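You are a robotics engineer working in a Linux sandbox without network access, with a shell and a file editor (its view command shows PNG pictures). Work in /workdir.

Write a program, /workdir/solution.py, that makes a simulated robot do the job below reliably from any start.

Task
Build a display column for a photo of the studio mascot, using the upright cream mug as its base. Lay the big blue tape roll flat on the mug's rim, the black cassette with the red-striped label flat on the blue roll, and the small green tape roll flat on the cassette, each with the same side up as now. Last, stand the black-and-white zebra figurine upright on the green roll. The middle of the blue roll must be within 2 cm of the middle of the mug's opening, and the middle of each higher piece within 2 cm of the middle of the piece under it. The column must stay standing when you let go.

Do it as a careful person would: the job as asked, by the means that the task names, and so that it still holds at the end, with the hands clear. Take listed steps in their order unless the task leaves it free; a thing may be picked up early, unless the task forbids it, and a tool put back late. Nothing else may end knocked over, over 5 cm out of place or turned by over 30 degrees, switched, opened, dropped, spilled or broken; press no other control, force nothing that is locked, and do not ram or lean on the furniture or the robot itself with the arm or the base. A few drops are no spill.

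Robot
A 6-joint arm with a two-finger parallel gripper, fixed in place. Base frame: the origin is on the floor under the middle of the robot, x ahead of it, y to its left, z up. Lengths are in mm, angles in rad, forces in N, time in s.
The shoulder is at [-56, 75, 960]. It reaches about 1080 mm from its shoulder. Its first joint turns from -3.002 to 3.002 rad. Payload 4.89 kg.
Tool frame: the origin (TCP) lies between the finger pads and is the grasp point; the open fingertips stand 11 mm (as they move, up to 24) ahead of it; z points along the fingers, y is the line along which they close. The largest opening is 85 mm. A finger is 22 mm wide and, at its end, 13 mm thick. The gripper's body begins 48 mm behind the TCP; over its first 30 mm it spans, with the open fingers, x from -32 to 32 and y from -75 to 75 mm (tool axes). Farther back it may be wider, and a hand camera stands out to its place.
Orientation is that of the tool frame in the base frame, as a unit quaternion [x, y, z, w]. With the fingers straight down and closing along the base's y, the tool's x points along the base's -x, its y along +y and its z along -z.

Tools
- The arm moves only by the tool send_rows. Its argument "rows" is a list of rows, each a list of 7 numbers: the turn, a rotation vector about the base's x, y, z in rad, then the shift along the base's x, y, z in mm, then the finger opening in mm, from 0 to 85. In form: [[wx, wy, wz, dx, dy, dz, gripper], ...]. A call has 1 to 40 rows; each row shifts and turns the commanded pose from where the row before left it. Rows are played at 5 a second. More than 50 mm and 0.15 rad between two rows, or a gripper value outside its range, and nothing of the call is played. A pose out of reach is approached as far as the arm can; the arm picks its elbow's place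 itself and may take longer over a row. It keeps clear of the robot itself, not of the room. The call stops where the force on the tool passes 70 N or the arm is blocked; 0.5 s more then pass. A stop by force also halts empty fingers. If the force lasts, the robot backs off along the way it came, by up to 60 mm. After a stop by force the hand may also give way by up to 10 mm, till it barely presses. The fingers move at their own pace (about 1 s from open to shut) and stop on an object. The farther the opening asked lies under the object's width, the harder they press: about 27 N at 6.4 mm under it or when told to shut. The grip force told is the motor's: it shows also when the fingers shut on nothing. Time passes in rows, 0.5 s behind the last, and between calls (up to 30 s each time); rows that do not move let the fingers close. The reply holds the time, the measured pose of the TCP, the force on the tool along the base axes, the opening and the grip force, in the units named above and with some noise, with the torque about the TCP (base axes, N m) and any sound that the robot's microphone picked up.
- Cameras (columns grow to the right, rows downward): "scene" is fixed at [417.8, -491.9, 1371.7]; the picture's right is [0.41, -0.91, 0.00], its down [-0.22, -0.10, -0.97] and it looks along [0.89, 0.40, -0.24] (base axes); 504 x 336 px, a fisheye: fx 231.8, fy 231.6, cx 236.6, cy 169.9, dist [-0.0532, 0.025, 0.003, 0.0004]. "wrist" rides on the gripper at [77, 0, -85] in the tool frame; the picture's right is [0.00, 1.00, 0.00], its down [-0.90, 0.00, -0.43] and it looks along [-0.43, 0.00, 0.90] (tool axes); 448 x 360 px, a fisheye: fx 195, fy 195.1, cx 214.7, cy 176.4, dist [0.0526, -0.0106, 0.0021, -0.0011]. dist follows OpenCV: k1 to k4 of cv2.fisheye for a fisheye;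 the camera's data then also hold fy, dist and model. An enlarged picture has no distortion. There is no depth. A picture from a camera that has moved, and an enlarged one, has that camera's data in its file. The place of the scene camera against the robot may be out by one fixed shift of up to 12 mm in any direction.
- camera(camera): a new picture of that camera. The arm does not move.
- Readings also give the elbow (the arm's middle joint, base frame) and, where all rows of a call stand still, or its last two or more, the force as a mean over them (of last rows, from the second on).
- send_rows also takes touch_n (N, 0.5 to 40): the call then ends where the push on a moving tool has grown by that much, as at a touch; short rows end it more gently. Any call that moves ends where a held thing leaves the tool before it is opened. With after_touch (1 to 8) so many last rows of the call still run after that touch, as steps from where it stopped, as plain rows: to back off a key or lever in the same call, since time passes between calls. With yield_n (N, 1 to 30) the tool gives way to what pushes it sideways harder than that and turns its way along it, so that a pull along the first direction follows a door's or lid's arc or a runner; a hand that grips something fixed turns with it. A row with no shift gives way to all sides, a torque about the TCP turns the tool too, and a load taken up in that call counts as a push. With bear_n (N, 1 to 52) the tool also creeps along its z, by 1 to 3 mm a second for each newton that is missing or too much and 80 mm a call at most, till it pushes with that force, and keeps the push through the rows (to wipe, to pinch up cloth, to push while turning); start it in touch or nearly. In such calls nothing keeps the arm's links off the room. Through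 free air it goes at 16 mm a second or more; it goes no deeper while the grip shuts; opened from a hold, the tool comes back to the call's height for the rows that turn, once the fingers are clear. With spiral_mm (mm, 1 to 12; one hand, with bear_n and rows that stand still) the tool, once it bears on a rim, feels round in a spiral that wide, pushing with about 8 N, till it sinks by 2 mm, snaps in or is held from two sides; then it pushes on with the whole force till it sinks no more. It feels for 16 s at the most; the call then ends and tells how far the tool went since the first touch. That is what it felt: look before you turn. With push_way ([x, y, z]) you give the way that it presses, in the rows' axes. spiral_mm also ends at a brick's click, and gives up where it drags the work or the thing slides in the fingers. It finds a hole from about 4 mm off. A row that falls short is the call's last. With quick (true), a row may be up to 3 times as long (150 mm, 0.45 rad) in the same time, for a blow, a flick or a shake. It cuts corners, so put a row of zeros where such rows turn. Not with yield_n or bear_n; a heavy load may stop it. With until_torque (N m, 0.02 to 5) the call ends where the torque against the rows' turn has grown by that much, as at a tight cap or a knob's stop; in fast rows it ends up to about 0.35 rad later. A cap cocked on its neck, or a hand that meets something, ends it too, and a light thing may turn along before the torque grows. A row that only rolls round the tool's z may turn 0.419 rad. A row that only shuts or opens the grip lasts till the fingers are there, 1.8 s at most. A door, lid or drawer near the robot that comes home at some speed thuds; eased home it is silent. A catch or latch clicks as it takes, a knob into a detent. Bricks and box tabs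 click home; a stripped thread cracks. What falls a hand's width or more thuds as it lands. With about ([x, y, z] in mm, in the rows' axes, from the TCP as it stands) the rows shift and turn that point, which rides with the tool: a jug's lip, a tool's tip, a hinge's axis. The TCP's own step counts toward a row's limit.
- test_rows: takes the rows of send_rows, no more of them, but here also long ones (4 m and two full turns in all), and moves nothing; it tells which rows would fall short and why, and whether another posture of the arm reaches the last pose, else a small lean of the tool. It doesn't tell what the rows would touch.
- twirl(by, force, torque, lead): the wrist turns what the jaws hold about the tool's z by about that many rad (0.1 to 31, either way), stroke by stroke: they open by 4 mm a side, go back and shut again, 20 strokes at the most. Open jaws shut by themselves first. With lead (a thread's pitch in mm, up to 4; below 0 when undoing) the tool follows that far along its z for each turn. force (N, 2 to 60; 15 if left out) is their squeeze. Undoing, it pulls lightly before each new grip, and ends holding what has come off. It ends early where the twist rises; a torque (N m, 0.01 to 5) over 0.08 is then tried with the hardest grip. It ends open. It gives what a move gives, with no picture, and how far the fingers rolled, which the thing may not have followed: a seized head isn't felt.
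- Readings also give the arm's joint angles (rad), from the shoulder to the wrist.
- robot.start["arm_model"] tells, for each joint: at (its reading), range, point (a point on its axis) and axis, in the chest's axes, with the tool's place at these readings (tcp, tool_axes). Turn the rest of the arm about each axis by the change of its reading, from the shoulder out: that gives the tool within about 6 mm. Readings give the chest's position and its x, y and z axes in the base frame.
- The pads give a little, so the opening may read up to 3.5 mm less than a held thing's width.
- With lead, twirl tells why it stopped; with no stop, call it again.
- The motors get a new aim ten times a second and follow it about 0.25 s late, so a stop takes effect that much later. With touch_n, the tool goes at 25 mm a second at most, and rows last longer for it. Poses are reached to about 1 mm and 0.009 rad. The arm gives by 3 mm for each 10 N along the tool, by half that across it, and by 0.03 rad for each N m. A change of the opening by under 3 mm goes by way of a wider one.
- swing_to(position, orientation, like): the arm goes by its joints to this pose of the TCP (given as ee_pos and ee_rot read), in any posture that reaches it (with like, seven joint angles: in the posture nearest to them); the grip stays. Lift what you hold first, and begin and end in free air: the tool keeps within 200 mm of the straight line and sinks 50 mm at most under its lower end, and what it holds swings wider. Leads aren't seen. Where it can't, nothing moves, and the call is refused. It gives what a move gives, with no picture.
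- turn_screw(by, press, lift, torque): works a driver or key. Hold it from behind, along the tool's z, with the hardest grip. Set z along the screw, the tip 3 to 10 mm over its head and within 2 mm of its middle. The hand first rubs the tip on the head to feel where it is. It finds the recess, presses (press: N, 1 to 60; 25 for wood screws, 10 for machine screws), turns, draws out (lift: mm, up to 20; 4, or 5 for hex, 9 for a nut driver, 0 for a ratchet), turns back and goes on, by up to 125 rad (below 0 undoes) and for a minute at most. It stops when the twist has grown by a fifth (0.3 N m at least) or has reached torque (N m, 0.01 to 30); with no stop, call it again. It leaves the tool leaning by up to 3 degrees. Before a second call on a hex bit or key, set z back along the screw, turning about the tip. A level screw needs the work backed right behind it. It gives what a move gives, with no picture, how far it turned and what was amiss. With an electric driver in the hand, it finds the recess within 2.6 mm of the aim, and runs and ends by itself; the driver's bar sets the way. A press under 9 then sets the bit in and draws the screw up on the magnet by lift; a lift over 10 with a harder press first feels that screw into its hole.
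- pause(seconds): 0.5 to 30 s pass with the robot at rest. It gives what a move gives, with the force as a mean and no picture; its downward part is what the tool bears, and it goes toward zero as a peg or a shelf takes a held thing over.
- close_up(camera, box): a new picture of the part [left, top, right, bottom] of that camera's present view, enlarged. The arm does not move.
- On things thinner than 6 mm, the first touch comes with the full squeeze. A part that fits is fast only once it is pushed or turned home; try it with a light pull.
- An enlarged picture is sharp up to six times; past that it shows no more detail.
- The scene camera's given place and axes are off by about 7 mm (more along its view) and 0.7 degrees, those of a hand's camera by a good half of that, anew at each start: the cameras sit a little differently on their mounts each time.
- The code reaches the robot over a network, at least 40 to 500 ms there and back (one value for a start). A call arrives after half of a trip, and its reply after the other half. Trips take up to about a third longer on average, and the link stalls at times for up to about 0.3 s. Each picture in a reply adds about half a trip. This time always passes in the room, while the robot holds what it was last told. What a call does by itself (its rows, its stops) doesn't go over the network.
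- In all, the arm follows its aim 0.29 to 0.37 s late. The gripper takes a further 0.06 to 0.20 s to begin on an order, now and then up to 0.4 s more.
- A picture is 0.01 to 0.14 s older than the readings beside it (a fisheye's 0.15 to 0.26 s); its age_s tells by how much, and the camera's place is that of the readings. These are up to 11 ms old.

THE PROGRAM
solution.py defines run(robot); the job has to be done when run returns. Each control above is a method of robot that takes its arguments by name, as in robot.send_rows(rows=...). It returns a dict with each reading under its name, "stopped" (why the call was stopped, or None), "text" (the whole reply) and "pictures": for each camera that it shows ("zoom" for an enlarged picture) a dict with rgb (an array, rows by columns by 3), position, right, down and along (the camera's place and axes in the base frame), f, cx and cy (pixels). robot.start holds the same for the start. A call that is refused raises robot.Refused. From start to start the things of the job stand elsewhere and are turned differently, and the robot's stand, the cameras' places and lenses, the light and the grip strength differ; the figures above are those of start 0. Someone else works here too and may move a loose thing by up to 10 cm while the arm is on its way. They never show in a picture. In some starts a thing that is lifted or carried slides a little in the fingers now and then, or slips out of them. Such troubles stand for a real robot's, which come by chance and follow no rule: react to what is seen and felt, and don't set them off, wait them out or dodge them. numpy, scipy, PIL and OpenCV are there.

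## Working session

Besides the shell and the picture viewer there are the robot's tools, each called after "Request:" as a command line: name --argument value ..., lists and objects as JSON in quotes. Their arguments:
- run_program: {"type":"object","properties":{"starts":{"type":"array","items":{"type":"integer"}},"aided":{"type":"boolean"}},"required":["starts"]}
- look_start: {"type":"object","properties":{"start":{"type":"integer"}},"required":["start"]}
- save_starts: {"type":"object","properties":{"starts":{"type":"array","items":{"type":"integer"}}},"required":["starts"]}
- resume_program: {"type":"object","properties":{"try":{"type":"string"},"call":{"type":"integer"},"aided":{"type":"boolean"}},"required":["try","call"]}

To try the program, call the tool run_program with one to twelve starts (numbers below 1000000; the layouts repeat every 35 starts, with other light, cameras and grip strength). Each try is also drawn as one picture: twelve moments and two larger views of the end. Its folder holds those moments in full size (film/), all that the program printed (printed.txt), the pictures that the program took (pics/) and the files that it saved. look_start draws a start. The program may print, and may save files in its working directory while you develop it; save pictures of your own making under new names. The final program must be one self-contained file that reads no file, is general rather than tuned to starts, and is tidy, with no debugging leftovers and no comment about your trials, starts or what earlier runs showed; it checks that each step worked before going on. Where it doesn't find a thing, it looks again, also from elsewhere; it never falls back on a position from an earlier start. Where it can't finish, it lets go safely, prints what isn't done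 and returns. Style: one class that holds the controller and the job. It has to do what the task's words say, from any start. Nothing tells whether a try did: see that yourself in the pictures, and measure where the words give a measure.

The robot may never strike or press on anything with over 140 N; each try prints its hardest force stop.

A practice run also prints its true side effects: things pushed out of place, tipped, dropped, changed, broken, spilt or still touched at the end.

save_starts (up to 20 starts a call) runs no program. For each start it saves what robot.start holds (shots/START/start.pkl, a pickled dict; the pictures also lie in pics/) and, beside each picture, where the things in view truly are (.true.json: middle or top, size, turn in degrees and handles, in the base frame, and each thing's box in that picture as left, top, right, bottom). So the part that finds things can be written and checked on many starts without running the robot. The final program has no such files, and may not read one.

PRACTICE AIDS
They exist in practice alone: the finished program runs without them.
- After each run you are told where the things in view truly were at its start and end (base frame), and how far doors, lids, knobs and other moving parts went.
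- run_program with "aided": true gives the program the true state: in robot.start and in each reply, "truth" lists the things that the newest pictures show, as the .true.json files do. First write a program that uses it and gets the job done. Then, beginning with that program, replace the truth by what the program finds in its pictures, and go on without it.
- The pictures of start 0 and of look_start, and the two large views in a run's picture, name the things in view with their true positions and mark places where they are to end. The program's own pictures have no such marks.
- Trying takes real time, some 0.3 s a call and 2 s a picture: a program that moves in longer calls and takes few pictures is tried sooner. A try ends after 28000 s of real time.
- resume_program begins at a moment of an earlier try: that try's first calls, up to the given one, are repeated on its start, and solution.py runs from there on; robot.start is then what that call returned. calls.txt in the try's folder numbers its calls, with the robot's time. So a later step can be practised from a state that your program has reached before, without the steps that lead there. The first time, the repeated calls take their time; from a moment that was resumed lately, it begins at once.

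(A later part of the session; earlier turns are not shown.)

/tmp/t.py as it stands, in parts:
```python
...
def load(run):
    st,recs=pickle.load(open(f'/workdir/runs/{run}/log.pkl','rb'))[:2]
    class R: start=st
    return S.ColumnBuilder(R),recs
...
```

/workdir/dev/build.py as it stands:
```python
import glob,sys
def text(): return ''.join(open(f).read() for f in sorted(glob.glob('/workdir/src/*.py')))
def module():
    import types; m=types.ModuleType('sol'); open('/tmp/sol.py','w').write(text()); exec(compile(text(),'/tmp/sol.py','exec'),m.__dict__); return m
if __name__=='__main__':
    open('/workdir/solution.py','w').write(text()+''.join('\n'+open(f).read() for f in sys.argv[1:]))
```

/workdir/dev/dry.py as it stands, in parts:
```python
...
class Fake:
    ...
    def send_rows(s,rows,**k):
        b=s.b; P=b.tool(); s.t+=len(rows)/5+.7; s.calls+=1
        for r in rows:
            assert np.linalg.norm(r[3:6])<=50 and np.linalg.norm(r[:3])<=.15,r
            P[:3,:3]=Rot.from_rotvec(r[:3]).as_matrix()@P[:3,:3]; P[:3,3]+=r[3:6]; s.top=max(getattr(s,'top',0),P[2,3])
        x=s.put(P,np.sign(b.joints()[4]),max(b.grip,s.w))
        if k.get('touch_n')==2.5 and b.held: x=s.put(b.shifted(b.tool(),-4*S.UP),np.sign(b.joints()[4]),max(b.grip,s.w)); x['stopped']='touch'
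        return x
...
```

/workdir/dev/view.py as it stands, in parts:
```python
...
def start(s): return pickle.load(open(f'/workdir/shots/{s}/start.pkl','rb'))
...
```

Request:
run_program --starts '[351,352,353,354,355,356,357,358,359,360,361,362]'

```text
start 351: the program ran to its end; ended at 321 s after 148 calls; force stops 0; side effects: none; picture: runs/044_start351/film.png
truly, at the start (base frame, mm): masking tape middle [502.0, -306.0, 812.0], turned -83.0 degrees; mug middle [459.0, -498.0, 847.0], turned 73.0 degrees; cassette middle [451.0, -137.0, 804.0], turned -90.0 degrees; insulating tape middle [742.0, -245.0, 809.0], turned 17.0 degrees; zebra figurine middle [733.0, -1065.0, 1056.0], turned -112.0 degrees; recorder power button middle [606.0, -36.0, 875.0], slid to -0.0 (shut 0.0, open 2.0); recorder new button middle [610.0, -54.0, 875.0], slid to -0.0 (shut 0.0, open 2.0); recorder check button middle [614.0, -72.0, 875.0], slid to -0.0 (shut 0.0, open 2.0); recorder play button middle [618.0, -90.0, 875.0], slid to -0.0 (shut 0.0, open 2.0); portable recorder middle [638.0, -67.0, 848.0], turned -78.0 degrees; recorder record button middle [621.0, -108.0, 875.0], slid to -0.0 (shut 0.0, open 2.0); concrete block middle [843.0, -131.0, 1018.0], turned -62.0 degrees; active speaker middle [888.0, -130.0, 1184.0], turned -68.0 degrees
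truly, at the end (base frame, mm): masking tape middle [455.0, -515.0, 907.0], turned -110.0 degrees; mug middle [459.0, -498.0, 847.0], turned 73.0 degrees; cassette middle [454.0, -514.0, 924.0], turned -140.0 degrees; insulating tape middle [454.0, -513.0, 938.0], turned -27.0 degrees; zebra figurine middle [733.0, -1065.0, 1056.0], turned -112.0 degrees; passive speaker middle [854.0, -121.0, 1411.0], turned -64.0 degrees
truly, parts that move: recorder power button slides from 0 (shut) to 2 (open) mm: -0 at the start, -0 to -0 on the way, -0 at the end; recorder new button slides from 0 (shut) to 2 (open) mm: -0 at the start, -0 to -0 on the way, -0 at the end; recorder check button slides from 0 (shut) to 2 (open) mm: -0 at the start, -0 to -0 on the way, -0 at the end; recorder play button slides from 0 (shut) to 2 (open) mm: -0 at the start, -0 to -0 on the way, -0 at the end; recorder record button slides from 0 (shut) to 2 (open) mm: -0 at the start, -0 to -0 on the way, -0 at the end; piano c 2 key turns from 0 (shut) to 3 (open) degrees: -0 at the start, -0 to -0 on the way, -0 at the end; interface link button slides from 0 (shut) to 2 (open) mm: -0 at the start, -0 to -0 on the way, -0 at the end; interface cut button slides from 0 (shut) to 2 (open) mm: -0 at the start, -0 to -0 on the way, -0 at the end
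Stopped: the zebra is out of the arm's reach, 1267 mm from the shoulder.
Not done: zebra not on the column.

start 352: the program ran to its end; ended at 463 s after 199 calls; force stops 0; side effects: none; picture: runs/044_start352/film.png
truly, at the start (base frame, mm): masking tape middle [615.0, -63.0, 812.0], turned 4.0 degrees; mug middle [548.0, -355.0, 847.0], turned 145.0 degrees; cassette middle [500.0, 0.0, 804.0], turned -90.0 degrees; insulating tape middle [803.0, -165.0, 809.0], turned -169.0 degrees; zebra figurine middle [784.0, -915.0, 1056.0], turned -112.0 degrees; pocket tuner middle [811.0, -24.0, 1013.0], turned -59.0 degrees; jack adapter middle [764.0, 50.0, 1000.0], turned -60.0 degrees; jack adapter middle [755.0, 63.0, 1000.0], turned -65.0 degrees; wooden wedge middle [851.0, -131.0, 1006.0], turned -130.0 degrees; jack adapter middle [742.0, 83.0, 1000.0], turned -58.0 degrees; recorder record button middle [672.0, 42.0, 875.0], slid to -0.0 (shut 0.0, open 2.0); recorder play button middle [668.0, 60.0, 875.0], slid to -0.0 (shut 0.0, open 2.0); wooden shim middle [795.0, -415.0, 973.0], turned -104.0 degrees; recorder check button middle [664.0, 78.0, 875.0], slid to -0.0 (shut 0.0, open 2.0); recorder new button middle [660.0, 96.0, 875.0], slid to -0.0 (shut 0.0, open 2.0); piano c 2 key middle [492.0, -248.0, 730.0], turned to -0.0 degrees (shut 0.0, open 3.0)
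truly, at the end (base frame, mm): masking tape middle [562.0, -365.0, 907.0], turned -12.0 degrees; mug middle [549.0, -355.0, 847.0], turned 145.0 degrees; cassette middle [563.0, -366.0, 924.0], turned -160.0 degrees; insulating tape middle [563.0, -365.0, 938.0], turned 141.0 degrees; zebra figurine middle [784.0, -915.0, 1056.0], turned -112.0 degrees; jack adapter middle [742.0, 83.0, 1000.0], turned -58.0 degrees; jack adapter middle [755.0, 63.0, 1000.0], turned -65.0 degrees; jack adapter middle [764.0, 50.0, 1000.0], turned -60.0 degrees
truly, parts that move: recorder record button slides from 0 (shut) to 2 (open) mm: -0 at the start, -0 to -0 on the way, -0 at the end; recorder play button slides from 0 (shut) to 2 (open) mm: -0 at the start, -0 to -0 on the way, -0 at the end; recorder check button slides from 0 (shut) to 2 (open) mm: -0 at the start, -0 to -0 on the way, -0 at the end; recorder new button slides from 0 (shut) to 2 (open) mm: -0 at the start, -0 to -0 on the way, -0 at the end; piano c 2 key turns from 0 (shut) to 3 (open) degrees: -0 at the start, -0 to -0 on the way, -0 at the end; recorder power button slides from 0 (shut) to 2 (open) mm: -0 at the start, -0 to -0 on the way, -0 at the end; interface link button slides from 0 (shut) to 2 (open) mm: -0 at the start, -0 to -0 on the way, -0 at the end; interface cut button slides from 0 (shut) to 2 (open) mm: -0 at the start, -0 to -0 on the way, -0 at the end
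Trying again: the cassette slipped out of the fingers.
Trying again: the cassette slipped out of the fingers.
Trying again: the cassette slipped out of the fingers.
Stopped: the zebra is out of the arm's reach, 1173 mm from the shoulder.
Not done: zebra not on the column.

start 353: the program ran to its end; ended at 364 s after 177 calls; force stops 0; side effects: none; picture: runs/044_start353/film.png
truly, at the start (base frame, mm): masking tape middle [764.0, 1.0, 812.0], turned 41.0 degrees; mug middle [614.0, -99.0, 847.0], turned -96.0 degrees; cassette middle [875.0, 78.0, 804.0], turned -135.0 degrees; insulating tape middle [865.0, -118.0, 809.0], turned 97.0 degrees
truly, at the end (base frame, mm): masking tape middle [591.0, -133.0, 907.0], turned 21.0 degrees; mug middle [589.0, -151.0, 847.0], turned -96.0 degrees; cassette middle [591.0, -130.0, 924.0], turned -120.0 degrees; insulating tape middle [590.0, -130.0, 938.0], turned 75.0 degrees; zebra figurine middle [590.0, -124.0, 991.0], turned -111.0 degrees
truly, parts that move: interface level dial turns from 0 (shut) to 270 (open) degrees: 130 at the start, 130 to 130 on the way, 130 at the end; piano c 2 key turns from 0 (shut) to 3 (open) degrees: -0 at the start, -0 to -0 on the way, -0 at the end; piano d 2 key turns from 0 (shut) to 3 (open) degrees: -0 at the start, -0 to -0 on the way, -0 at the end; piano e 2 key turns from 0 (shut) to 3 (open) degrees: -0 at the start, -0 to -0 on the way, -0 at the end; piano f 2 key turns from 0 (shut) to 3 (open) degrees: -0 at the start, -0 to -0 on the way, -0 at the end; interface link button slides from 0 (shut) to 2 (open) mm: -0 at the start, -0 to -0 on the way, -0 at the end; interface cut button slides from 0 (shut) to 2 (open) mm: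 -0 at the start, -0 to -0 on the way, -0 at the end; interface 48v button slides from 0 (shut) to 2 (open) mm: -0 at the start, -0 to -0 on the way, -0 at the end
Trying again: the cassette slipped out of the fingers.
The column stands.

start 354: the program ran to its end; ended at 445 s after 191 calls; force stops 0; side effects: none; picture: runs/044_start354/film.png
truly, at the start (base frame, mm): masking tape middle [479.0, -256.0, 812.0], turned -163.0 degrees; mug middle [319.0, -322.0, 847.0], turned 54.0 degrees; cassette middle [629.0, -119.0, 804.0], turned -135.0 degrees; insulating tape middle [738.0, -278.0, 809.0], turned 49.0 degrees; pocket tuner middle [769.0, -308.0, 1013.0], turned -104.0 degrees
truly, at the end (base frame, mm): masking tape middle [309.0, -338.0, 907.0], turned 149.0 degrees; mug middle [319.0, -322.0, 847.0], turned 54.0 degrees; cassette middle [310.0, -338.0, 924.0], turned -160.0 degrees; insulating tape middle [311.0, -338.0, 938.0], turned -12.0 degrees; zebra figurine middle [319.0, -340.0, 991.0], turned 153.0 degrees
truly, parts that move: interface level dial turns from 0 (shut) to 270 (open) degrees: 130 at the start, 130 to 130 on the way, 130 at the end; piano c 2 key turns from 0 (shut) to 3 (open) degrees: -0 at the start, -0 to -0 on the way, -0 at the end; piano d 2 key turns from 0 (shut) to 3 (open) degrees: -0 at the start, -0 to -0 on the way, -0 at the end; piano e 2 key turns from 0 (shut) to 3 (open) degrees: -0 at the start, -0 to -0 on the way, -0 at the end; interface link button slides from 0 (shut) to 2 (open) mm: -0 at the start, -0 to -0 on the way, -0 at the end; interface cut button slides from 0 (shut) to 2 (open) mm: -0 at the start, -0 to -0 on the way, -0 at the end; interface 48v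 button slides from 0 (shut) to 2 (open) mm: -0 at the start, -0 to -0 on the way, -0 at the end; interface mute button slides from 0 (shut) to 2 (open) mm: -0 at the start, -0 to -0 on the way, -0 at the end
Trying again: the cassette slipped out of the fingers.
The column stands.

start 355: the program ran to its end; ended at 520 s after 204 calls; force stops 0; side effects: none; picture: runs/044_start355/film.png
truly, at the start (base frame, mm): masking tape middle [742.0, -21.0, 812.0], turned -135.0 degrees; mug middle [833.0, -139.0, 847.0], turned 135.0 degrees; cassette middle [867.0, 120.0, 804.0], turned -135.0 degrees; insulating tape middle [929.0, -78.0, 809.0], turned 136.0 degrees
truly, at the end (base frame, mm): masking tape middle [845.0, -152.0, 907.0], turned -163.0 degrees; mug middle [833.0, -139.0, 847.0], turned 135.0 degrees; cassette middle [843.0, -150.0, 924.0], turned -70.0 degrees; insulating tape middle [839.0, -149.0, 938.0], turned 58.0 degrees; zebra figurine middle [847.0, -147.0, 991.0], turned -161.0 degrees
truly, parts that move: interface level dial turns from 0 (shut) to 270 (open) degrees: 130 at the start, 130 to 130 on the way, 130 at the end; piano c 2 key turns from 0 (shut) to 3 (open) degrees: -0 at the start, -0 to -0 on the way, -0 at the end; piano d 2 key turns from 0 (shut) to 3 (open) degrees: -0 at the start, -0 to -0 on the way, -0 at the end; piano e 2 key turns from 0 (shut) to 3 (open) degrees: -0 at the start, -0 to -0 on the way, -0 at the end; piano f 2 key turns from 0 (shut) to 3 (open) degrees: -0 at the start, -0 to -0 on the way, -0 at the end; interface link button slides from 0 (shut) to 2 (open) mm: -0 at the start, -0 to -0 on the way, -0 at the end; interface cut button slides from 0 (shut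) to 2 (open) mm: -0 at the start, -0 to -0 on the way, -0 at the end; interface 48v button slides from 0 (shut) to 2 (open) mm: -0 at the start, -0 to -0 on the way, -0 at the end
Trying again: the zebra is 9 mm off its seat.
The column stands.

start 356: the program ran to its end; ended at 308 s after 150 calls; force stops 0; side effects: none; picture: runs/044_start356/film.png
truly, at the start (base frame, mm): masking tape middle [343.0, -644.0, 812.0], turned 124.0 degrees; mug middle [153.0, -735.0, 847.0], turned 31.0 degrees; cassette middle [419.0, -470.0, 804.0], turned -135.0 degrees; insulating tape middle [544.0, -655.0, 809.0], turned 136.0 degrees; recorder power button middle [545.0, -454.0, 875.0], slid to -0.0 (shut 0.0, open 2.0); recorder new button middle [535.0, -469.0, 875.0], slid to -0.0 (shut 0.0, open 2.0); jack adapter middle [584.0, -536.0, 1000.0], turned -103.0 degrees; recorder check button middle [525.0, -485.0, 875.0], slid to -0.0 (shut 0.0, open 2.0); recorder play button middle [514.0, -500.0, 875.0], slid to -0.0 (shut 0.0, open 2.0); jack adapter middle [579.0, -560.0, 1000.0], turned -110.0 degrees; recorder record button middle [504.0, -516.0, 875.0], slid to -0.0 (shut 0.0, open 2.0); jack adapter middle [576.0, -576.0, 1000.0], turned -105.0 degrees; portable recorder middle [545.0, -498.0, 848.0], turned -123.0 degrees
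truly, at the end (base frame, mm): masking tape middle [137.0, -744.0, 907.0], turned 110.0 degrees; mug middle [153.0, -735.0, 847.0], turned 31.0 degrees; cassette middle [137.0, -745.0, 924.0], turned 170.0 degrees; insulating tape middle [135.0, -746.0, 938.0], turned 102.0 degrees; zebra figurine middle [-93.0, -1272.0, 1056.0], turned -157.0 degrees
truly, parts that move: recorder power button slides from 0 (shut) to 2 (open) mm: -0 at the start, -0 to -0 on the way, -0 at the end; recorder new button slides from 0 (shut) to 2 (open) mm: -0 at the start, -0 to -0 on the way, -0 at the end; recorder check button slides from 0 (shut) to 2 (open) mm: -0 at the start, -0 to -0 on the way, -0 at the end; recorder play button slides from 0 (shut) to 2 (open) mm: -0 at the start, -0 to -0 on the way, -0 at the end; recorder record button slides from 0 (shut) to 2 (open) mm: -0 at the start, -0 to -0 on the way, -0 at the end; piano c 2 key turns from 0 (shut) to 3 (open) degrees: -0 at the start, -0 to -0 on the way, -0 at the end; piano e 2 key turns from 0 (shut) to 3 (open) degrees: -0 at the start, -0 to -0 on the way, -0 at the end; interface level dial turns from 0 (shut) to 270 (open) degrees: 130 at the start, 130 to 130 on the way, 130 at the end
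Stopped: the zebra is out of the arm's reach, 1284 mm from the shoulder.
Not done: zebra not on the column.

start 357: the program ran to its end; ended at 364 s after 162 calls; force stops 0; side effects: none; picture: runs/044_start357/film.png
truly, at the start (base frame, mm): masking tape middle [788.0, -50.0, 812.0], turned -143.0 degrees; mug middle [654.0, -126.0, 847.0], turned 173.0 degrees; cassette middle [900.0, 39.0, 804.0], turned -135.0 degrees; insulating tape middle [836.0, -172.0, 809.0], turned -8.0 degrees; zebra figurine middle [437.0, -741.0, 1056.0], turned -157.0 degrees
truly, at the end (base frame, mm): masking tape middle [672.0, -130.0, 907.0], turned -148.0 degrees; mug middle [654.0, -126.0, 847.0], turned 173.0 degrees; cassette middle [672.0, -129.0, 924.0], turned -110.0 degrees; insulating tape middle [669.0, -130.0, 938.0], turned -8.0 degrees; zebra figurine middle [670.0, -122.0, 991.0], turned -100.0 degrees
truly, parts that move: interface level dial turns from 0 (shut) to 270 (open) degrees: 130 at the start, 130 to 130 on the way, 130 at the end; piano c 2 key turns from 0 (shut) to 3 (open) degrees: -0 at the start, -0 to -0 on the way, -0 at the end; piano d 2 key turns from 0 (shut) to 3 (open) degrees: -0 at the start, -0 to -0 on the way, -0 at the end; piano e 2 key turns from 0 (shut) to 3 (open) degrees: -0 at the start, -0 to -0 on the way, -0 at the end; interface link button slides from 0 (shut) to 2 (open) mm: -0 at the start, -0 to -0 on the way, -0 at the end; interface cut button slides from 0 (shut) to 2 (open) mm: -0 at the start, -0 to -0 on the way, -0 at the end; recorder record button slides from 0 (shut) to 2 (open) mm: -0 at the start, -0 to -0 on the way, -0 at the end; interface 48v button slides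 from 0 (shut) to 2 (open) mm: -0 at the start, -0 to -0 on the way, -0 at the end
The column stands.

start 358: the program ran to its end; ended at 408 s after 183 calls; force stops 0; side effects: none; picture: runs/044_start358/film.png
truly, at the start (base frame, mm): masking tape middle [552.0, -382.0, 812.0], turned 62.0 degrees; mug middle [427.0, -501.0, 847.0], turned 137.0 degrees; cassette middle [602.0, -520.0, 804.0], turned -135.0 degrees; ctrl key middle [319.0, -657.0, 807.0], slid to -0.0 (shut 0.0, open 2.0); fn key middle [302.0, -673.0, 807.0], slid to -0.0 (shut 0.0, open 2.0); alt key middle [285.0, -689.0, 807.0], slid to -0.0 (shut 0.0, open 2.0); shift key middle [324.0, -677.0, 809.0], slid to -0.0 (shut 0.0, open 2.0); z key middle [302.0, -697.0, 809.0], slid to -0.0 (shut 0.0, open 2.0); x key middle [289.0, -710.0, 809.0], slid to -0.0 (shut 0.0, open 2.0); piano e 3 key middle [305.0, -603.0, 730.0], turned to -0.0 degrees (shut 0.0, open 3.0); piano f 3 key middle [289.0, -618.0, 730.0], turned to -0.0 degrees (shut 0.0, open 3.0); space bar middle [234.0, -737.0, 807.0], slid to -0.0 (shut 0.0, open 2.0); c key middle [275.0, -723.0, 809.0], slid to -0.0 (shut 0.0, open 2.0); piano d 3 key middle [323.0, -587.0, 731.0], turned to -0.0 degrees (shut 0.0, open 3.0); caps key middle [340.0, -686.0, 810.0], slid to -0.0 (shut 0.0, open 2.0); piano g 3 key middle [272.0, -635.0, 730.0], turned to -0.0 degrees (shut 0.0, open 3.0)
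truly, at the end (base frame, mm): masking tape middle [440.0, -513.0, 907.0], turned 14.0 degrees; mug middle [427.0, -501.0, 847.0], turned 137.0 degrees; cassette middle [441.0, -513.0, 924.0], turned -150.0 degrees; insulating tape middle [440.0, -514.0, 938.0], turned -140.0 degrees; zebra figurine middle [190.0, -1130.0, 1056.0], turned -157.0 degrees
truly, parts that move: ctrl key slides from 0 (shut) to 2 (open) mm: -0 at the start, -0 to -0 on the way, -0 at the end; fn key slides from 0 (shut) to 2 (open) mm: -0 at the start, -0 to -0 on the way, -0 at the end; alt key slides from 0 (shut) to 2 (open) mm: -0 at the start, -0 to -0 on the way, -0 at the end; shift key slides from 0 (shut) to 2 (open) mm: -0 at the start, -0 to -0 on the way, -0 at the end; z key slides from 0 (shut) to 2 (open) mm: -0 at the start, -0 to -0 on the way, -0 at the end; x key slides from 0 (shut) to 2 (open) mm: -0 at the start, -0 to -0 on the way, -0 at the end; piano e 3 key turns from 0 (shut) to 3 (open) degrees: -0 at the start, -0 to -0 on the way, -0 at the end; piano f 3 key turns from 0 (shut) to 3 (open) degrees: -0 at the start, -0 to -0 on the way, -0 at the end
Trying again: the green roll slipped out of the fingers.
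Stopped: the zebra is out of the arm's reach, 1142 mm from the shoulder.
Not done: zebra not on the column.

start 359: the program ran to its end; ended at 340 s after 160 calls; force stops 0; side effects: none; picture: runs/044_start359/film.png
truly, at the start (base frame, mm): masking tape middle [640.0, 410.0, 812.0], turned -90.0 degrees; mug middle [642.0, 245.0, 847.0], turned -9.0 degrees; cassette middle [595.0, 534.0, 804.0], turned -90.0 degrees; insulating tape middle [882.0, 467.0, 809.0], turned 106.0 degrees; zebra figurine middle [883.0, -315.0, 1056.0], turned -112.0 degrees
truly, at the end (base frame, mm): masking tape middle [625.0, 247.0, 907.0], turned -117.0 degrees; mug middle [642.0, 245.0, 847.0], turned -9.0 degrees; cassette middle [626.0, 247.0, 924.0], turned -80.0 degrees; insulating tape middle [625.0, 247.0, 938.0], turned 77.0 degrees; zebra figurine middle [622.0, 254.0, 991.0], turned -70.0 degrees
truly, parts that move: interface level dial turns from 0 (shut) to 270 (open) degrees: 130 at the start, 130 to 130 on the way, 130 at the end; recorder power button slides from 0 (shut) to 2 (open) mm: -0 at the start, -0 to -0 on the way, -0 at the end; interface link button slides from 0 (shut) to 2 (open) mm: -0 at the start, -0 to -0 on the way, -0 at the end; interface cut button slides from 0 (shut) to 2 (open) mm: -0 at the start, -0 to -0 on the way, -0 at the end; interface 48v button slides from 0 (shut) to 2 (open) mm: -0 at the start, -0 to -0 on the way, -0 at the end; interface mute button slides from 0 (shut) to 2 (open) mm: -0 at the start, -0 to -0 on the way, -0 at the end; interface phase button slides from 0 (shut) to 2 (open) mm: -0 at the start, -0 to -0 on the way, -0 at the end; recorder record button slides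 from 0 (shut) to 2 (open) mm: -0 at the start, -0 to -0 on the way, -0 at the end
The column stands.

start 360: the program ran to its end; ended at 401 s after 173 calls; force stops 0; side effects: none; picture: runs/044_start360/film.png
truly, at the start (base frame, mm): masking tape middle [730.0, -35.0, 812.0], turned 134.0 degrees; mug middle [621.0, -127.0, 847.0], turned 130.0 degrees; cassette middle [798.0, 100.0, 804.0], turned -135.0 degrees; insulating tape middle [916.0, -112.0, 809.0], turned -43.0 degrees; zebra figurine middle [402.0, -706.0, 1056.0], turned -157.0 degrees; fn key middle [514.0, -249.0, 807.0], slid to -0.0 (shut 0.0, open 2.0); shift key middle [536.0, -252.0, 809.0], slid to -0.0 (shut 0.0, open 2.0); alt key middle [497.0, -265.0, 807.0], slid to -0.0 (shut 0.0, open 2.0)
truly, at the end (base frame, mm): masking tape middle [632.0, -141.0, 907.0], turned 100.0 degrees; mug middle [621.0, -127.0, 847.0], turned 130.0 degrees; cassette middle [633.0, -141.0, 924.0], turned -170.0 degrees; insulating tape middle [632.0, -141.0, 938.0], turned -71.0 degrees; zebra figurine middle [636.0, -133.0, 991.0], turned -100.0 degrees
truly, parts that move: fn key slides from 0 (shut) to 2 (open) mm: -0 at the start, -0 to -0 on the way, -0 at the end; shift key slides from 0 (shut) to 2 (open) mm: -0 at the start, -0 to -0 on the way, -0 at the end; alt key slides from 0 (shut) to 2 (open) mm: -0 at the start, -0 to -0 on the way, -0 at the end; interface level dial turns from 0 (shut) to 270 (open) degrees: 130 at the start, 130 to 130 on the way, 130 at the end; piano c 2 key turns from 0 (shut) to 3 (open) degrees: -0 at the start, -0 to -0 on the way, -0 at the end; interface link button slides from 0 (shut) to 2 (open) mm: -0 at the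 start, -0 to -0 on the way, -0 at the end; interface cut button slides from 0 (shut) to 2 (open) mm: -0 at the start, -0 to -0 on the way, -0 at the end; interface 48v button slides from 0 (shut) to 2 (open) mm: -0 at the start, -0 to -0 on the way, -0 at the end
The column stands.

start 361: the program ran to its end; ended at 368 s after 162 calls; force stops 0; side effects: none; picture: runs/044_start361/film.png
truly, at the start (base frame, mm): masking tape middle [696.0, 33.0, 812.0], turned 115.0 degrees; mug middle [587.0, -82.0, 847.0], turned 153.0 degrees; cassette middle [813.0, 140.0, 804.0], turned -135.0 degrees; insulating tape middle [909.0, -27.0, 809.0], turned 43.0 degrees; zebra figurine middle [367.0, -671.0, 1056.0], turned -157.0 degrees
truly, at the end (base frame, mm): masking tape middle [576.0, -143.0, 907.0], turned 90.0 degrees; mug middle [560.0, -135.0, 847.0], turned 154.0 degrees; cassette middle [576.0, -142.0, 924.0], turned -120.0 degrees; insulating tape middle [575.0, -141.0, 938.0], turned -8.0 degrees; zebra figurine middle [576.0, -133.0, 991.0], turned -107.0 degrees
truly, parts that move: interface level dial turns from 0 (shut) to 270 (open) degrees: 130 at the start, 130 to 130 on the way, 130 at the end; piano c 2 key turns from 0 (shut) to 3 (open) degrees: -0 at the start, -0 to -0 on the way, -0 at the end; piano d 2 key turns from 0 (shut) to 3 (open) degrees: -0 at the start, -0 to -0 on the way, -0 at the end; piano e 2 key turns from 0 (shut) to 3 (open) degrees: -0 at the start, -0 to -0 on the way, -0 at the end; interface link button slides from 0 (shut) to 2 (open) mm: -0 at the start, -0 to -0 on the way, -0 at the end; recorder record button slides from 0 (shut) to 2 (open) mm: -0 at the start, -0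 to -0 on the way, -0 at the end; interface cut button slides from 0 (shut) to 2 (open) mm: -0 at the start, -0 to -0 on the way, -0 at the end; interface 48v button slides from 0 (shut) to 2 (open) mm: -0 at the start, -0 to -0 on the way, -0 at the end
The column stands.

start 362: the program ran to its end; ended at 385 s after 175 calls; force stops 0; side effects: none; picture: runs/044_start362/film.png
truly, at the start (base frame, mm): masking tape middle [553.0, -699.0, 812.0], turned 125.0 degrees; mug middle [361.0, -597.0, 847.0], turned 124.0 degrees; cassette middle [665.0, -563.0, 804.0], turned 180.0 degrees; insulating tape middle [557.0, -851.0, 809.0], turned -21.0 degrees; zebra figurine middle [-215.0, -834.0, 1056.0], turned 158.0 degrees; alt key middle [164.0, -589.0, 807.0], slid to -0.0 (shut 0.0, open 2.0); x key middle [152.0, -606.0, 809.0], slid to -0.0 (shut 0.0, open 2.0); c key middle [133.0, -606.0, 809.0], slid to -0.0 (shut 0.0, open 2.0); z key middle [171.0, -607.0, 809.0], slid to -0.0 (shut 0.0, open 2.0); fn key middle [187.0, -589.0, 807.0], slid to -0.0 (shut 0.0, open 2.0); v key middle [115.0, -605.0, 809.0], slid to -0.0 (shut 0.0, open 2.0); d key middle [142.0, -624.0, 810.0], slid to -0.0 (shut 0.0, open 2.0); s key middle [161.0, -625.0, 810.0], slid to -0.0 (shut 0.0, open 2.0); f key middle [124.0, -624.0, 810.0], slid to -0.0 (shut 0.0, open 2.0); space bar middle [94.0, -587.0, 807.0], slid to -0.0 (shut 0.0, open 2.0); a key middle [179.0, -625.0, 810.0], slid to -0.0 (shut 0.0, open 2.0)
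truly, at the end (base frame, mm): masking tape middle [371.0, -612.0, 907.0], turned 104.0 degrees; mug middle [361.0, -597.0, 847.0], turned 125.0 degrees; cassette middle [372.0, -613.0, 924.0], turned -160.0 degrees; insulating tape middle [372.0, -613.0, 938.0], turned -37.0 degrees; zebra figurine middle [379.0, -611.0, 991.0], turned -170.0 degrees
truly, parts that move: alt key slides from 0 (shut) to 2 (open) mm: -0 at the start, -0 to -0 on the way, -0 at the end; x key slides from 0 (shut) to 2 (open) mm: -0 at the start, -0 to -0 on the way, -0 at the end; c key slides from 0 (shut) to 2 (open) mm: -0 at the start, -0 to -0 on the way, -0 at the end; z key slides from 0 (shut) to 2 (open) mm: -0 at the start, -0 to -0 on the way, -0 at the end; fn key slides from 0 (shut) to 2 (open) mm: -0 at the start, -0 to -0 on the way, -0 at the end; v key slides from 0 (shut) to 2 (open) mm: -0 at the start, -0 to -0 on the way, -0 at the end; d key slides from 0 (shut) to 2 (open) mm: -0 at the start, -0 to -0 on the way, -0 at the end; s key slides from 0 (shut) to 2 (open) mm: -0 at the start, -0 to -0 on the way, -0 at the end
The column stands.
```

View /workdir/runs/044_start355/film.png

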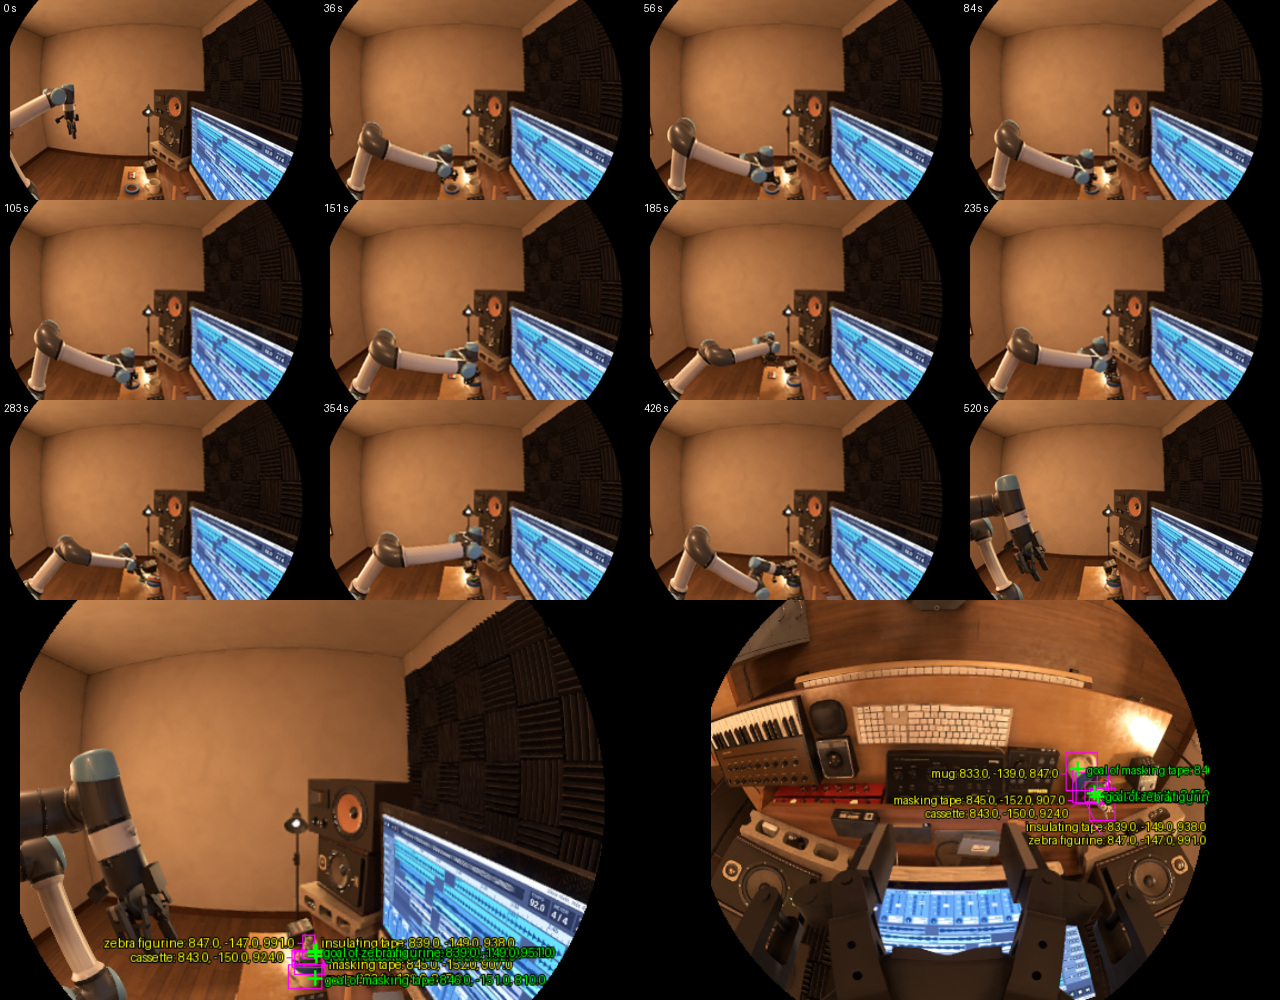

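```bash
cd /workdir/runs/044_start352; ls; ls pics | wc -l; ls pics | head -6; sed -n '1,3p' calls.txt; grep -vE "send_rows$|close_up$|camera$" calls.txt | head -20 | cut -c1-200
```

```text
calls.txt
film
film.png
pics
printed.txt
solution.py
136
000_scene.json
000_scene.png
000_wrist.json
000_wrist.png
002_wrist.json
002_wrist.png
1 3.5 s send_rows
2 3.8 s camera
3 9.5 s send_rows
```

```bash
cd /workdir/runs/044_start352; python3 - <<'E'
import glob,cv2,numpy as np,json,re
fs=sorted(f for f in glob.glob('pics/*.png') if 'scene' not in f)
T={int(l.split()[0]):l.split()[1] for l in open('calls.txt')}
sel=[f for f in fs if 52<=int(f[5:8])<=140][:30]
ims=[]
for f in sel:
    im=cv2.resize(cv2.imread(f),(220,220)); j=json.load(open(f[:-3]+'json'))
    cv2.putText(im,f[5:8]+' z%d'%j['position'][2],(3,14),0,.5,(0,255,255),1); ims.append(im)
while len(ims)%6: ims.append(ims[0]*0)
cv2.imwrite('/tmp/o.png',np.vstack([np.hstack(ims[i:i+6]) for i in range(0,len(ims),6)]))
E
```

```text
(no output)
```

View /tmp/o.png

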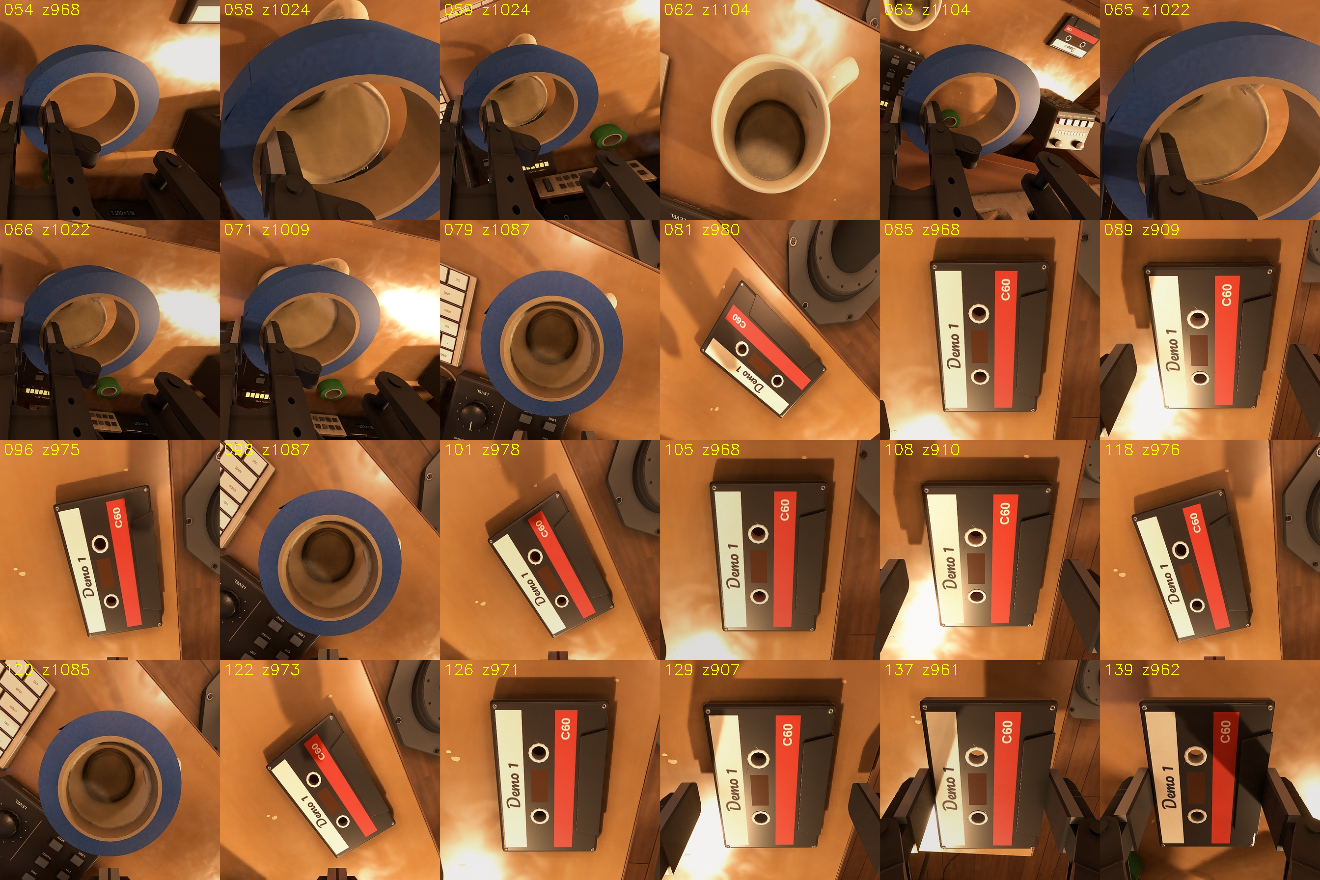

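```bash
cd /workdir; cp solution.py /tmp/final_044.py; sed -n '86,96p;106,118p;127,138p' runs/044_start352/calls.txt | tr '\n' ';'; cat > solution.py <<'E'
import numpy as np
from scipy.spatial.transform import Rotation as R
def show(tag,x):
    T=x.get('truth') or []
    if isinstance(T,dict): T=T.get('things',[])
    print(tag,x['ee_pos'],R.from_quat(x['ee_rot']).as_matrix()[:,2].round(3),x['opening'],x['gripper_force'],x['wrist_force'],[(t['centre'],t['foot_top_z'],t['tilt'],t['yaw']) for t in T if t['name']=='cassette'])
def run(robot):
    show('start',robot.start); show('cam',robot.camera(camera='wrist'))
    for k in range(4):
        robot.send_rows(rows=[[0,0,0,0,0,3,0],[0,0,0,0,0,0,0]]); show(k,robot.camera(camera='wrist'))
E
```

```text
86 204.0 s send_rows;87 205.5 s send_rows;88 206.9 s send_rows;89 208.8 s send_rows;90 210.7 s send_rows;91 213.3 s send_rows;92 215.7 s send_rows;93 215.9 s close_up;94 220.9 s send_rows;95 221.2 s close_up;96 226.0 s send_rows;106 250.8 s send_rows;107 252.7 s send_rows;108 254.6 s send_rows;109 257.6 s send_rows;110 257.9 s close_up;111 261.5 s send_rows;112 261.8 s close_up;113 264.4 s send_rows;114 267.4 s send_rows;115 270.7 s send_rows;116 272.6 s send_rows;117 272.9 s close_up;118 275.5 s send_rows;127 297.9 s send_rows;128 299.6 s send_rows;129 301.1 s send_rows;130 302.9 s send_rows;131 304.9 s send_rows;132 308.0 s send_rows;133 308.3 s close_up;134 309.1 s close_up;135 311.6 s send_rows;136 311.9 s close_up;137 312.4 s close_up;138 314.4 s send_rows;
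```

Request:
resume_program --try "044_start352" --call 89 --aided true

```text
start 352: the program crashed; ended at 205 s after 1 calls; force stops 0; side effects: none; picture: runs/045_start352/film.png
truly, at the start (base frame, mm): masking tape middle [615.0, -63.0, 812.0], turned 4.0 degrees; mug middle [548.0, -355.0, 847.0], turned 145.0 degrees; cassette middle [500.0, 0.0, 804.0], turned -90.0 degrees; insulating tape middle [803.0, -165.0, 809.0], turned -169.0 degrees; zebra figurine middle [784.0, -915.0, 1056.0], turned -112.0 degrees; pocket tuner middle [811.0, -24.0, 1013.0], turned -59.0 degrees; jack adapter middle [764.0, 50.0, 1000.0], turned -60.0 degrees; jack adapter middle [755.0, 63.0, 1000.0], turned -65.0 degrees; wooden wedge middle [851.0, -131.0, 1006.0], turned -130.0 degrees; jack adapter middle [742.0, 83.0, 1000.0], turned -58.0 degrees; recorder record button middle [672.0, 42.0, 875.0], slid to -0.0 (shut 0.0, open 2.0); recorder play button middle [668.0, 60.0, 875.0], slid to -0.0 (shut 0.0, open 2.0); wooden shim middle [795.0, -415.0, 973.0], turned -104.0 degrees; recorder check button middle [664.0, 78.0, 875.0], slid to -0.0 (shut 0.0, open 2.0); recorder new button middle [660.0, 96.0, 875.0], slid to -0.0 (shut 0.0, open 2.0); piano c 2 key middle [492.0, -248.0, 730.0], turned to -0.0 degrees (shut 0.0, open 3.0)
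truly, at the end (base frame, mm): masking tape middle [562.0, -365.0, 907.0], turned -13.0 degrees; cassette middle [501.0, 0.0, 804.0], turned -98.0 degrees; insulating tape middle [803.0, -165.0, 809.0], turned -169.0 degrees; zebra figurine middle [784.0, -915.0, 1056.0], turned -112.0 degrees; recorder play button middle [668.0, 60.0, 875.0], slid to -0.0 (shut 0.0, open 2.0); recorder check button middle [664.0, 78.0, 875.0], slid to -0.0 (shut 0.0, open 2.0); recorder new button middle [660.0, 96.0, 875.0], slid to -0.0 (shut 0.0, open 2.0); recorder power button middle [656.0, 114.0, 875.0], slid to -0.0 (shut 0.0, open 2.0); portable recorder middle [688.0, 83.0, 848.0], turned -78.0 degrees; jack adapter middle [755.0, 63.0, 1000.0], turned -65.0 degrees; jack adapter middle [764.0, 50.0, 1000.0], turned -60.0 degrees; concrete block middle [893.0, 19.0, 1018.0], turned -62.0 degrees
truly, parts that move: recorder record button slides from 0 (shut) to 2 (open) mm: -0 at the start, -0 to -0 on the way, -0 at the end; recorder play button slides from 0 (shut) to 2 (open) mm: -0 at the start, -0 to -0 on the way, -0 at the end; recorder check button slides from 0 (shut) to 2 (open) mm: -0 at the start, -0 to -0 on the way, -0 at the end; recorder new button slides from 0 (shut) to 2 (open) mm: -0 at the start, -0 to -0 on the way, -0 at the end; piano c 2 key turns from 0 (shut) to 3 (open) degrees: -0 at the start, -0 to -0 on the way, -0 at the end; recorder power button slides from 0 (shut) to 2 (open) mm: -0 at the start, -0 to -0 on the way, -0 at the end; interface level dial turns from 0 (shut) to 270 (open) degrees: 130 at the start, 130 to 130 on the way, 130 at the end; tick key slides from 0 (shut) to 2 (open) mm: -0 at the start, -0 to -0 on the way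, -0 at the end
start [499.2, 2.4, 820.5] [ 0.001 -0.004 -1.   ] 70.9 0.1 [0.1, 0.0, -0.3] [([501.0, 0.0, 804.0], [800.0, 809.0], 0, -98.0)]
Traceback (most recent call last):
  File "solution.py", line 8, in run
    show('start',robot.start); show('cam',robot.camera(camera='wrist'))
                               ~~~~^^^^^^^^^^^^^^^^^^^^^^^^^^^^^^^^^^^^
  File "solution.py", line 6, in show
    print(tag,x['ee_pos'],R.from_quat(x['ee_rot']).as_matrix()[:,2].round(3),x['opening'],x['gripper_force'],x['wrist_force'],[(t['centre'],t['foot_top_z'],t['tilt'],t['yaw']) for t in T if t['name']=='cassette'])
              ~^^^^^^^^^^
KeyError: 'ee_pos'
```

```bash
cd /workdir; sed -n '80,85p;100,105p' runs/044_start352/calls.txt | tr '\n' ';'
```

```text
80 193.0 s send_rows;81 195.5 s send_rows;82 195.8 s close_up;83 198.1 s send_rows;84 201.6 s send_rows;85 201.9 s close_up;100 239.4 s close_up;101 241.8 s send_rows;102 245.2 s send_rows;103 245.5 s close_up;104 247.8 s send_rows;105 249.3 s send_rows;
```

```bash
cd /workdir; cat > solution.py <<'E'
import numpy as np
from scipy.spatial.transform import Rotation as R
def show(tag,x,robot):
    T=robot.camera(camera='wrist').get('truth') or []
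    if isinstance(T,dict): T=T.get('things',[])
    print(tag,x['ee_pos'],x['opening'],x['gripper_force'],x['wrist_force'],[(t['centre'],t['foot_top_z'],t['tilt'],t['yaw']) for t in T if t['name']=='cassette'],x.get('stopped'))
def run(robot):
    show('start',robot.start,robot); print(R.from_quat(robot.start['ee_rot']).as_matrix().round(3).tolist())
    robot.close_up(camera='wrist',box=[120,110,310,300])
    for k in range(4):
        show(k,robot.send_rows(rows=[[0,0,0,0,0,3,0],[0,0,0,0,0,0,0]]),robot)
E
```

```text
(no output)
```

Request:
resume_program --try "044_start352" --call 90 --aided true

```text
start 352: the program ran to its end; ended at 214 s after 10 calls; force stops 0; side effects: tape is still touched; picture: runs/046_start352/film.png
truly, at the start (base frame, mm): masking tape middle [615.0, -63.0, 812.0], turned 4.0 degrees; mug middle [548.0, -355.0, 847.0], turned 145.0 degrees; cassette middle [500.0, 0.0, 804.0], turned -90.0 degrees; insulating tape middle [803.0, -165.0, 809.0], turned -169.0 degrees; zebra figurine middle [784.0, -915.0, 1056.0], turned -112.0 degrees; pocket tuner middle [811.0, -24.0, 1013.0], turned -59.0 degrees; jack adapter middle [764.0, 50.0, 1000.0], turned -60.0 degrees; jack adapter middle [755.0, 63.0, 1000.0], turned -65.0 degrees; wooden wedge middle [851.0, -131.0, 1006.0], turned -130.0 degrees; jack adapter middle [742.0, 83.0, 1000.0], turned -58.0 degrees; recorder record button middle [672.0, 42.0, 875.0], slid to -0.0 (shut 0.0, open 2.0); recorder play button middle [668.0, 60.0, 875.0], slid to -0.0 (shut 0.0, open 2.0); wooden shim middle [795.0, -415.0, 973.0], turned -104.0 degrees; recorder check button middle [664.0, 78.0, 875.0], slid to -0.0 (shut 0.0, open 2.0); recorder new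 button middle [660.0, 96.0, 875.0], slid to -0.0 (shut 0.0, open 2.0); piano c 2 key middle [492.0, -248.0, 730.0], turned to -0.0 degrees (shut 0.0, open 3.0)
truly, at the end (base frame, mm): masking tape middle [562.0, -365.0, 907.0], turned -13.0 degrees; cassette middle [500.0, 1.0, 817.0], turned -97.0 degrees; insulating tape middle [803.0, -165.0, 809.0], turned -169.0 degrees; zebra figurine middle [784.0, -915.0, 1056.0], turned -112.0 degrees; recorder record button middle [672.0, 42.0, 875.0], slid to -0.0 (shut 0.0, open 2.0); recorder play button middle [668.0, 60.0, 875.0], slid to -0.0 (shut 0.0, open 2.0); recorder check button middle [664.0, 78.0, 875.0], slid to -0.0 (shut 0.0, open 2.0); recorder new button middle [660.0, 96.0, 875.0], slid to -0.0 (shut 0.0, open 2.0); recorder power button middle [656.0, 114.0, 875.0], slid to -0.0 (shut 0.0, open 2.0); portable recorder middle [688.0, 83.0, 848.0], turned -78.0 degrees; jack adapter middle [755.0, 63.0, 1000.0], turned -65.0 degrees; jack adapter middle [764.0, 50.0, 1000.0], turned -60.0 degrees; concrete block middle [893.0, 19.0, 1018.0], turned -62.0 degrees
truly, parts that move: recorder record button slides from 0 (shut) to 2 (open) mm: -0 at the start, -0 to -0 on the way, -0 at the end; recorder play button slides from 0 (shut) to 2 (open) mm: -0 at the start, -0 to -0 on the way, -0 at the end; recorder check button slides from 0 (shut) to 2 (open) mm: -0 at the start, -0 to -0 on the way, -0 at the end; recorder new button slides from 0 (shut) to 2 (open) mm: -0 at the start, -0 to -0 on the way, -0 at the end; piano c 2 key turns from 0 (shut) to 3 (open) degrees: -0 at the start, -0 to -0 on the way, -0 at the end; recorder power button slides from 0 (shut) to 2 (open) mm: -0 at the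 start, -0 to -0 on the way, -0 at the end
start [499.3, 2.4, 820.7] 66.5 31.8 [-0.3, 0.2, 2.4] [([499.0, 0.0, 804.0], [800.0, 809.0], 0, -97.0)] None
[[-0.011, -1.0, 0.001], [-1.0, 0.011, -0.004], [0.004, -0.001, -1.0]]
0 [499.4, 2.0, 823.7] 66.5 31.4 [-0.8, 0.6, -0.5] [([499.0, 0.0, 807.0], [803.0, 812.0], 0, -97.0)] None
1 [499.5, 2.2, 826.6] 66.5 32.0 [-1.3, 0.3, -0.4] [([499.0, 0.0, 810.0], [806.0, 815.0], 0, -97.0)] None
2 [499.7, 3.1, 829.7] 66.5 31.7 [-0.3, 0.3, -0.9] [([499.0, 1.0, 813.0], [809.0, 818.0], 0, -97.0)] None
3 [500.5, 2.9, 833.6] 66.5 31.1 [0.3, 0.2, -1.4] [([500.0, 1.0, 817.0], [813.0, 822.0], 0, -97.0)] None
```

```bash
cd /workdir/dev && python3 build.py && cmp /workdir/solution.py /tmp/final_044.py && echo same; wc -l /workdir/solution.py; ls /workdir /workdir/src
```

```text
same
1623 /workdir/solution.py
/workdir:
__pycache__
dev
pics
pose.pkl
runs
shots
solution.py
src
start0
tab.py
tab.txt
tab2.py
tab3.py

/workdir/src:
00_head.py
10_geometry.py
20_motion.py
30_camera.py
40_marks.py
50_finding.py
55_looking.py
60_handling.py
70_job.py
```

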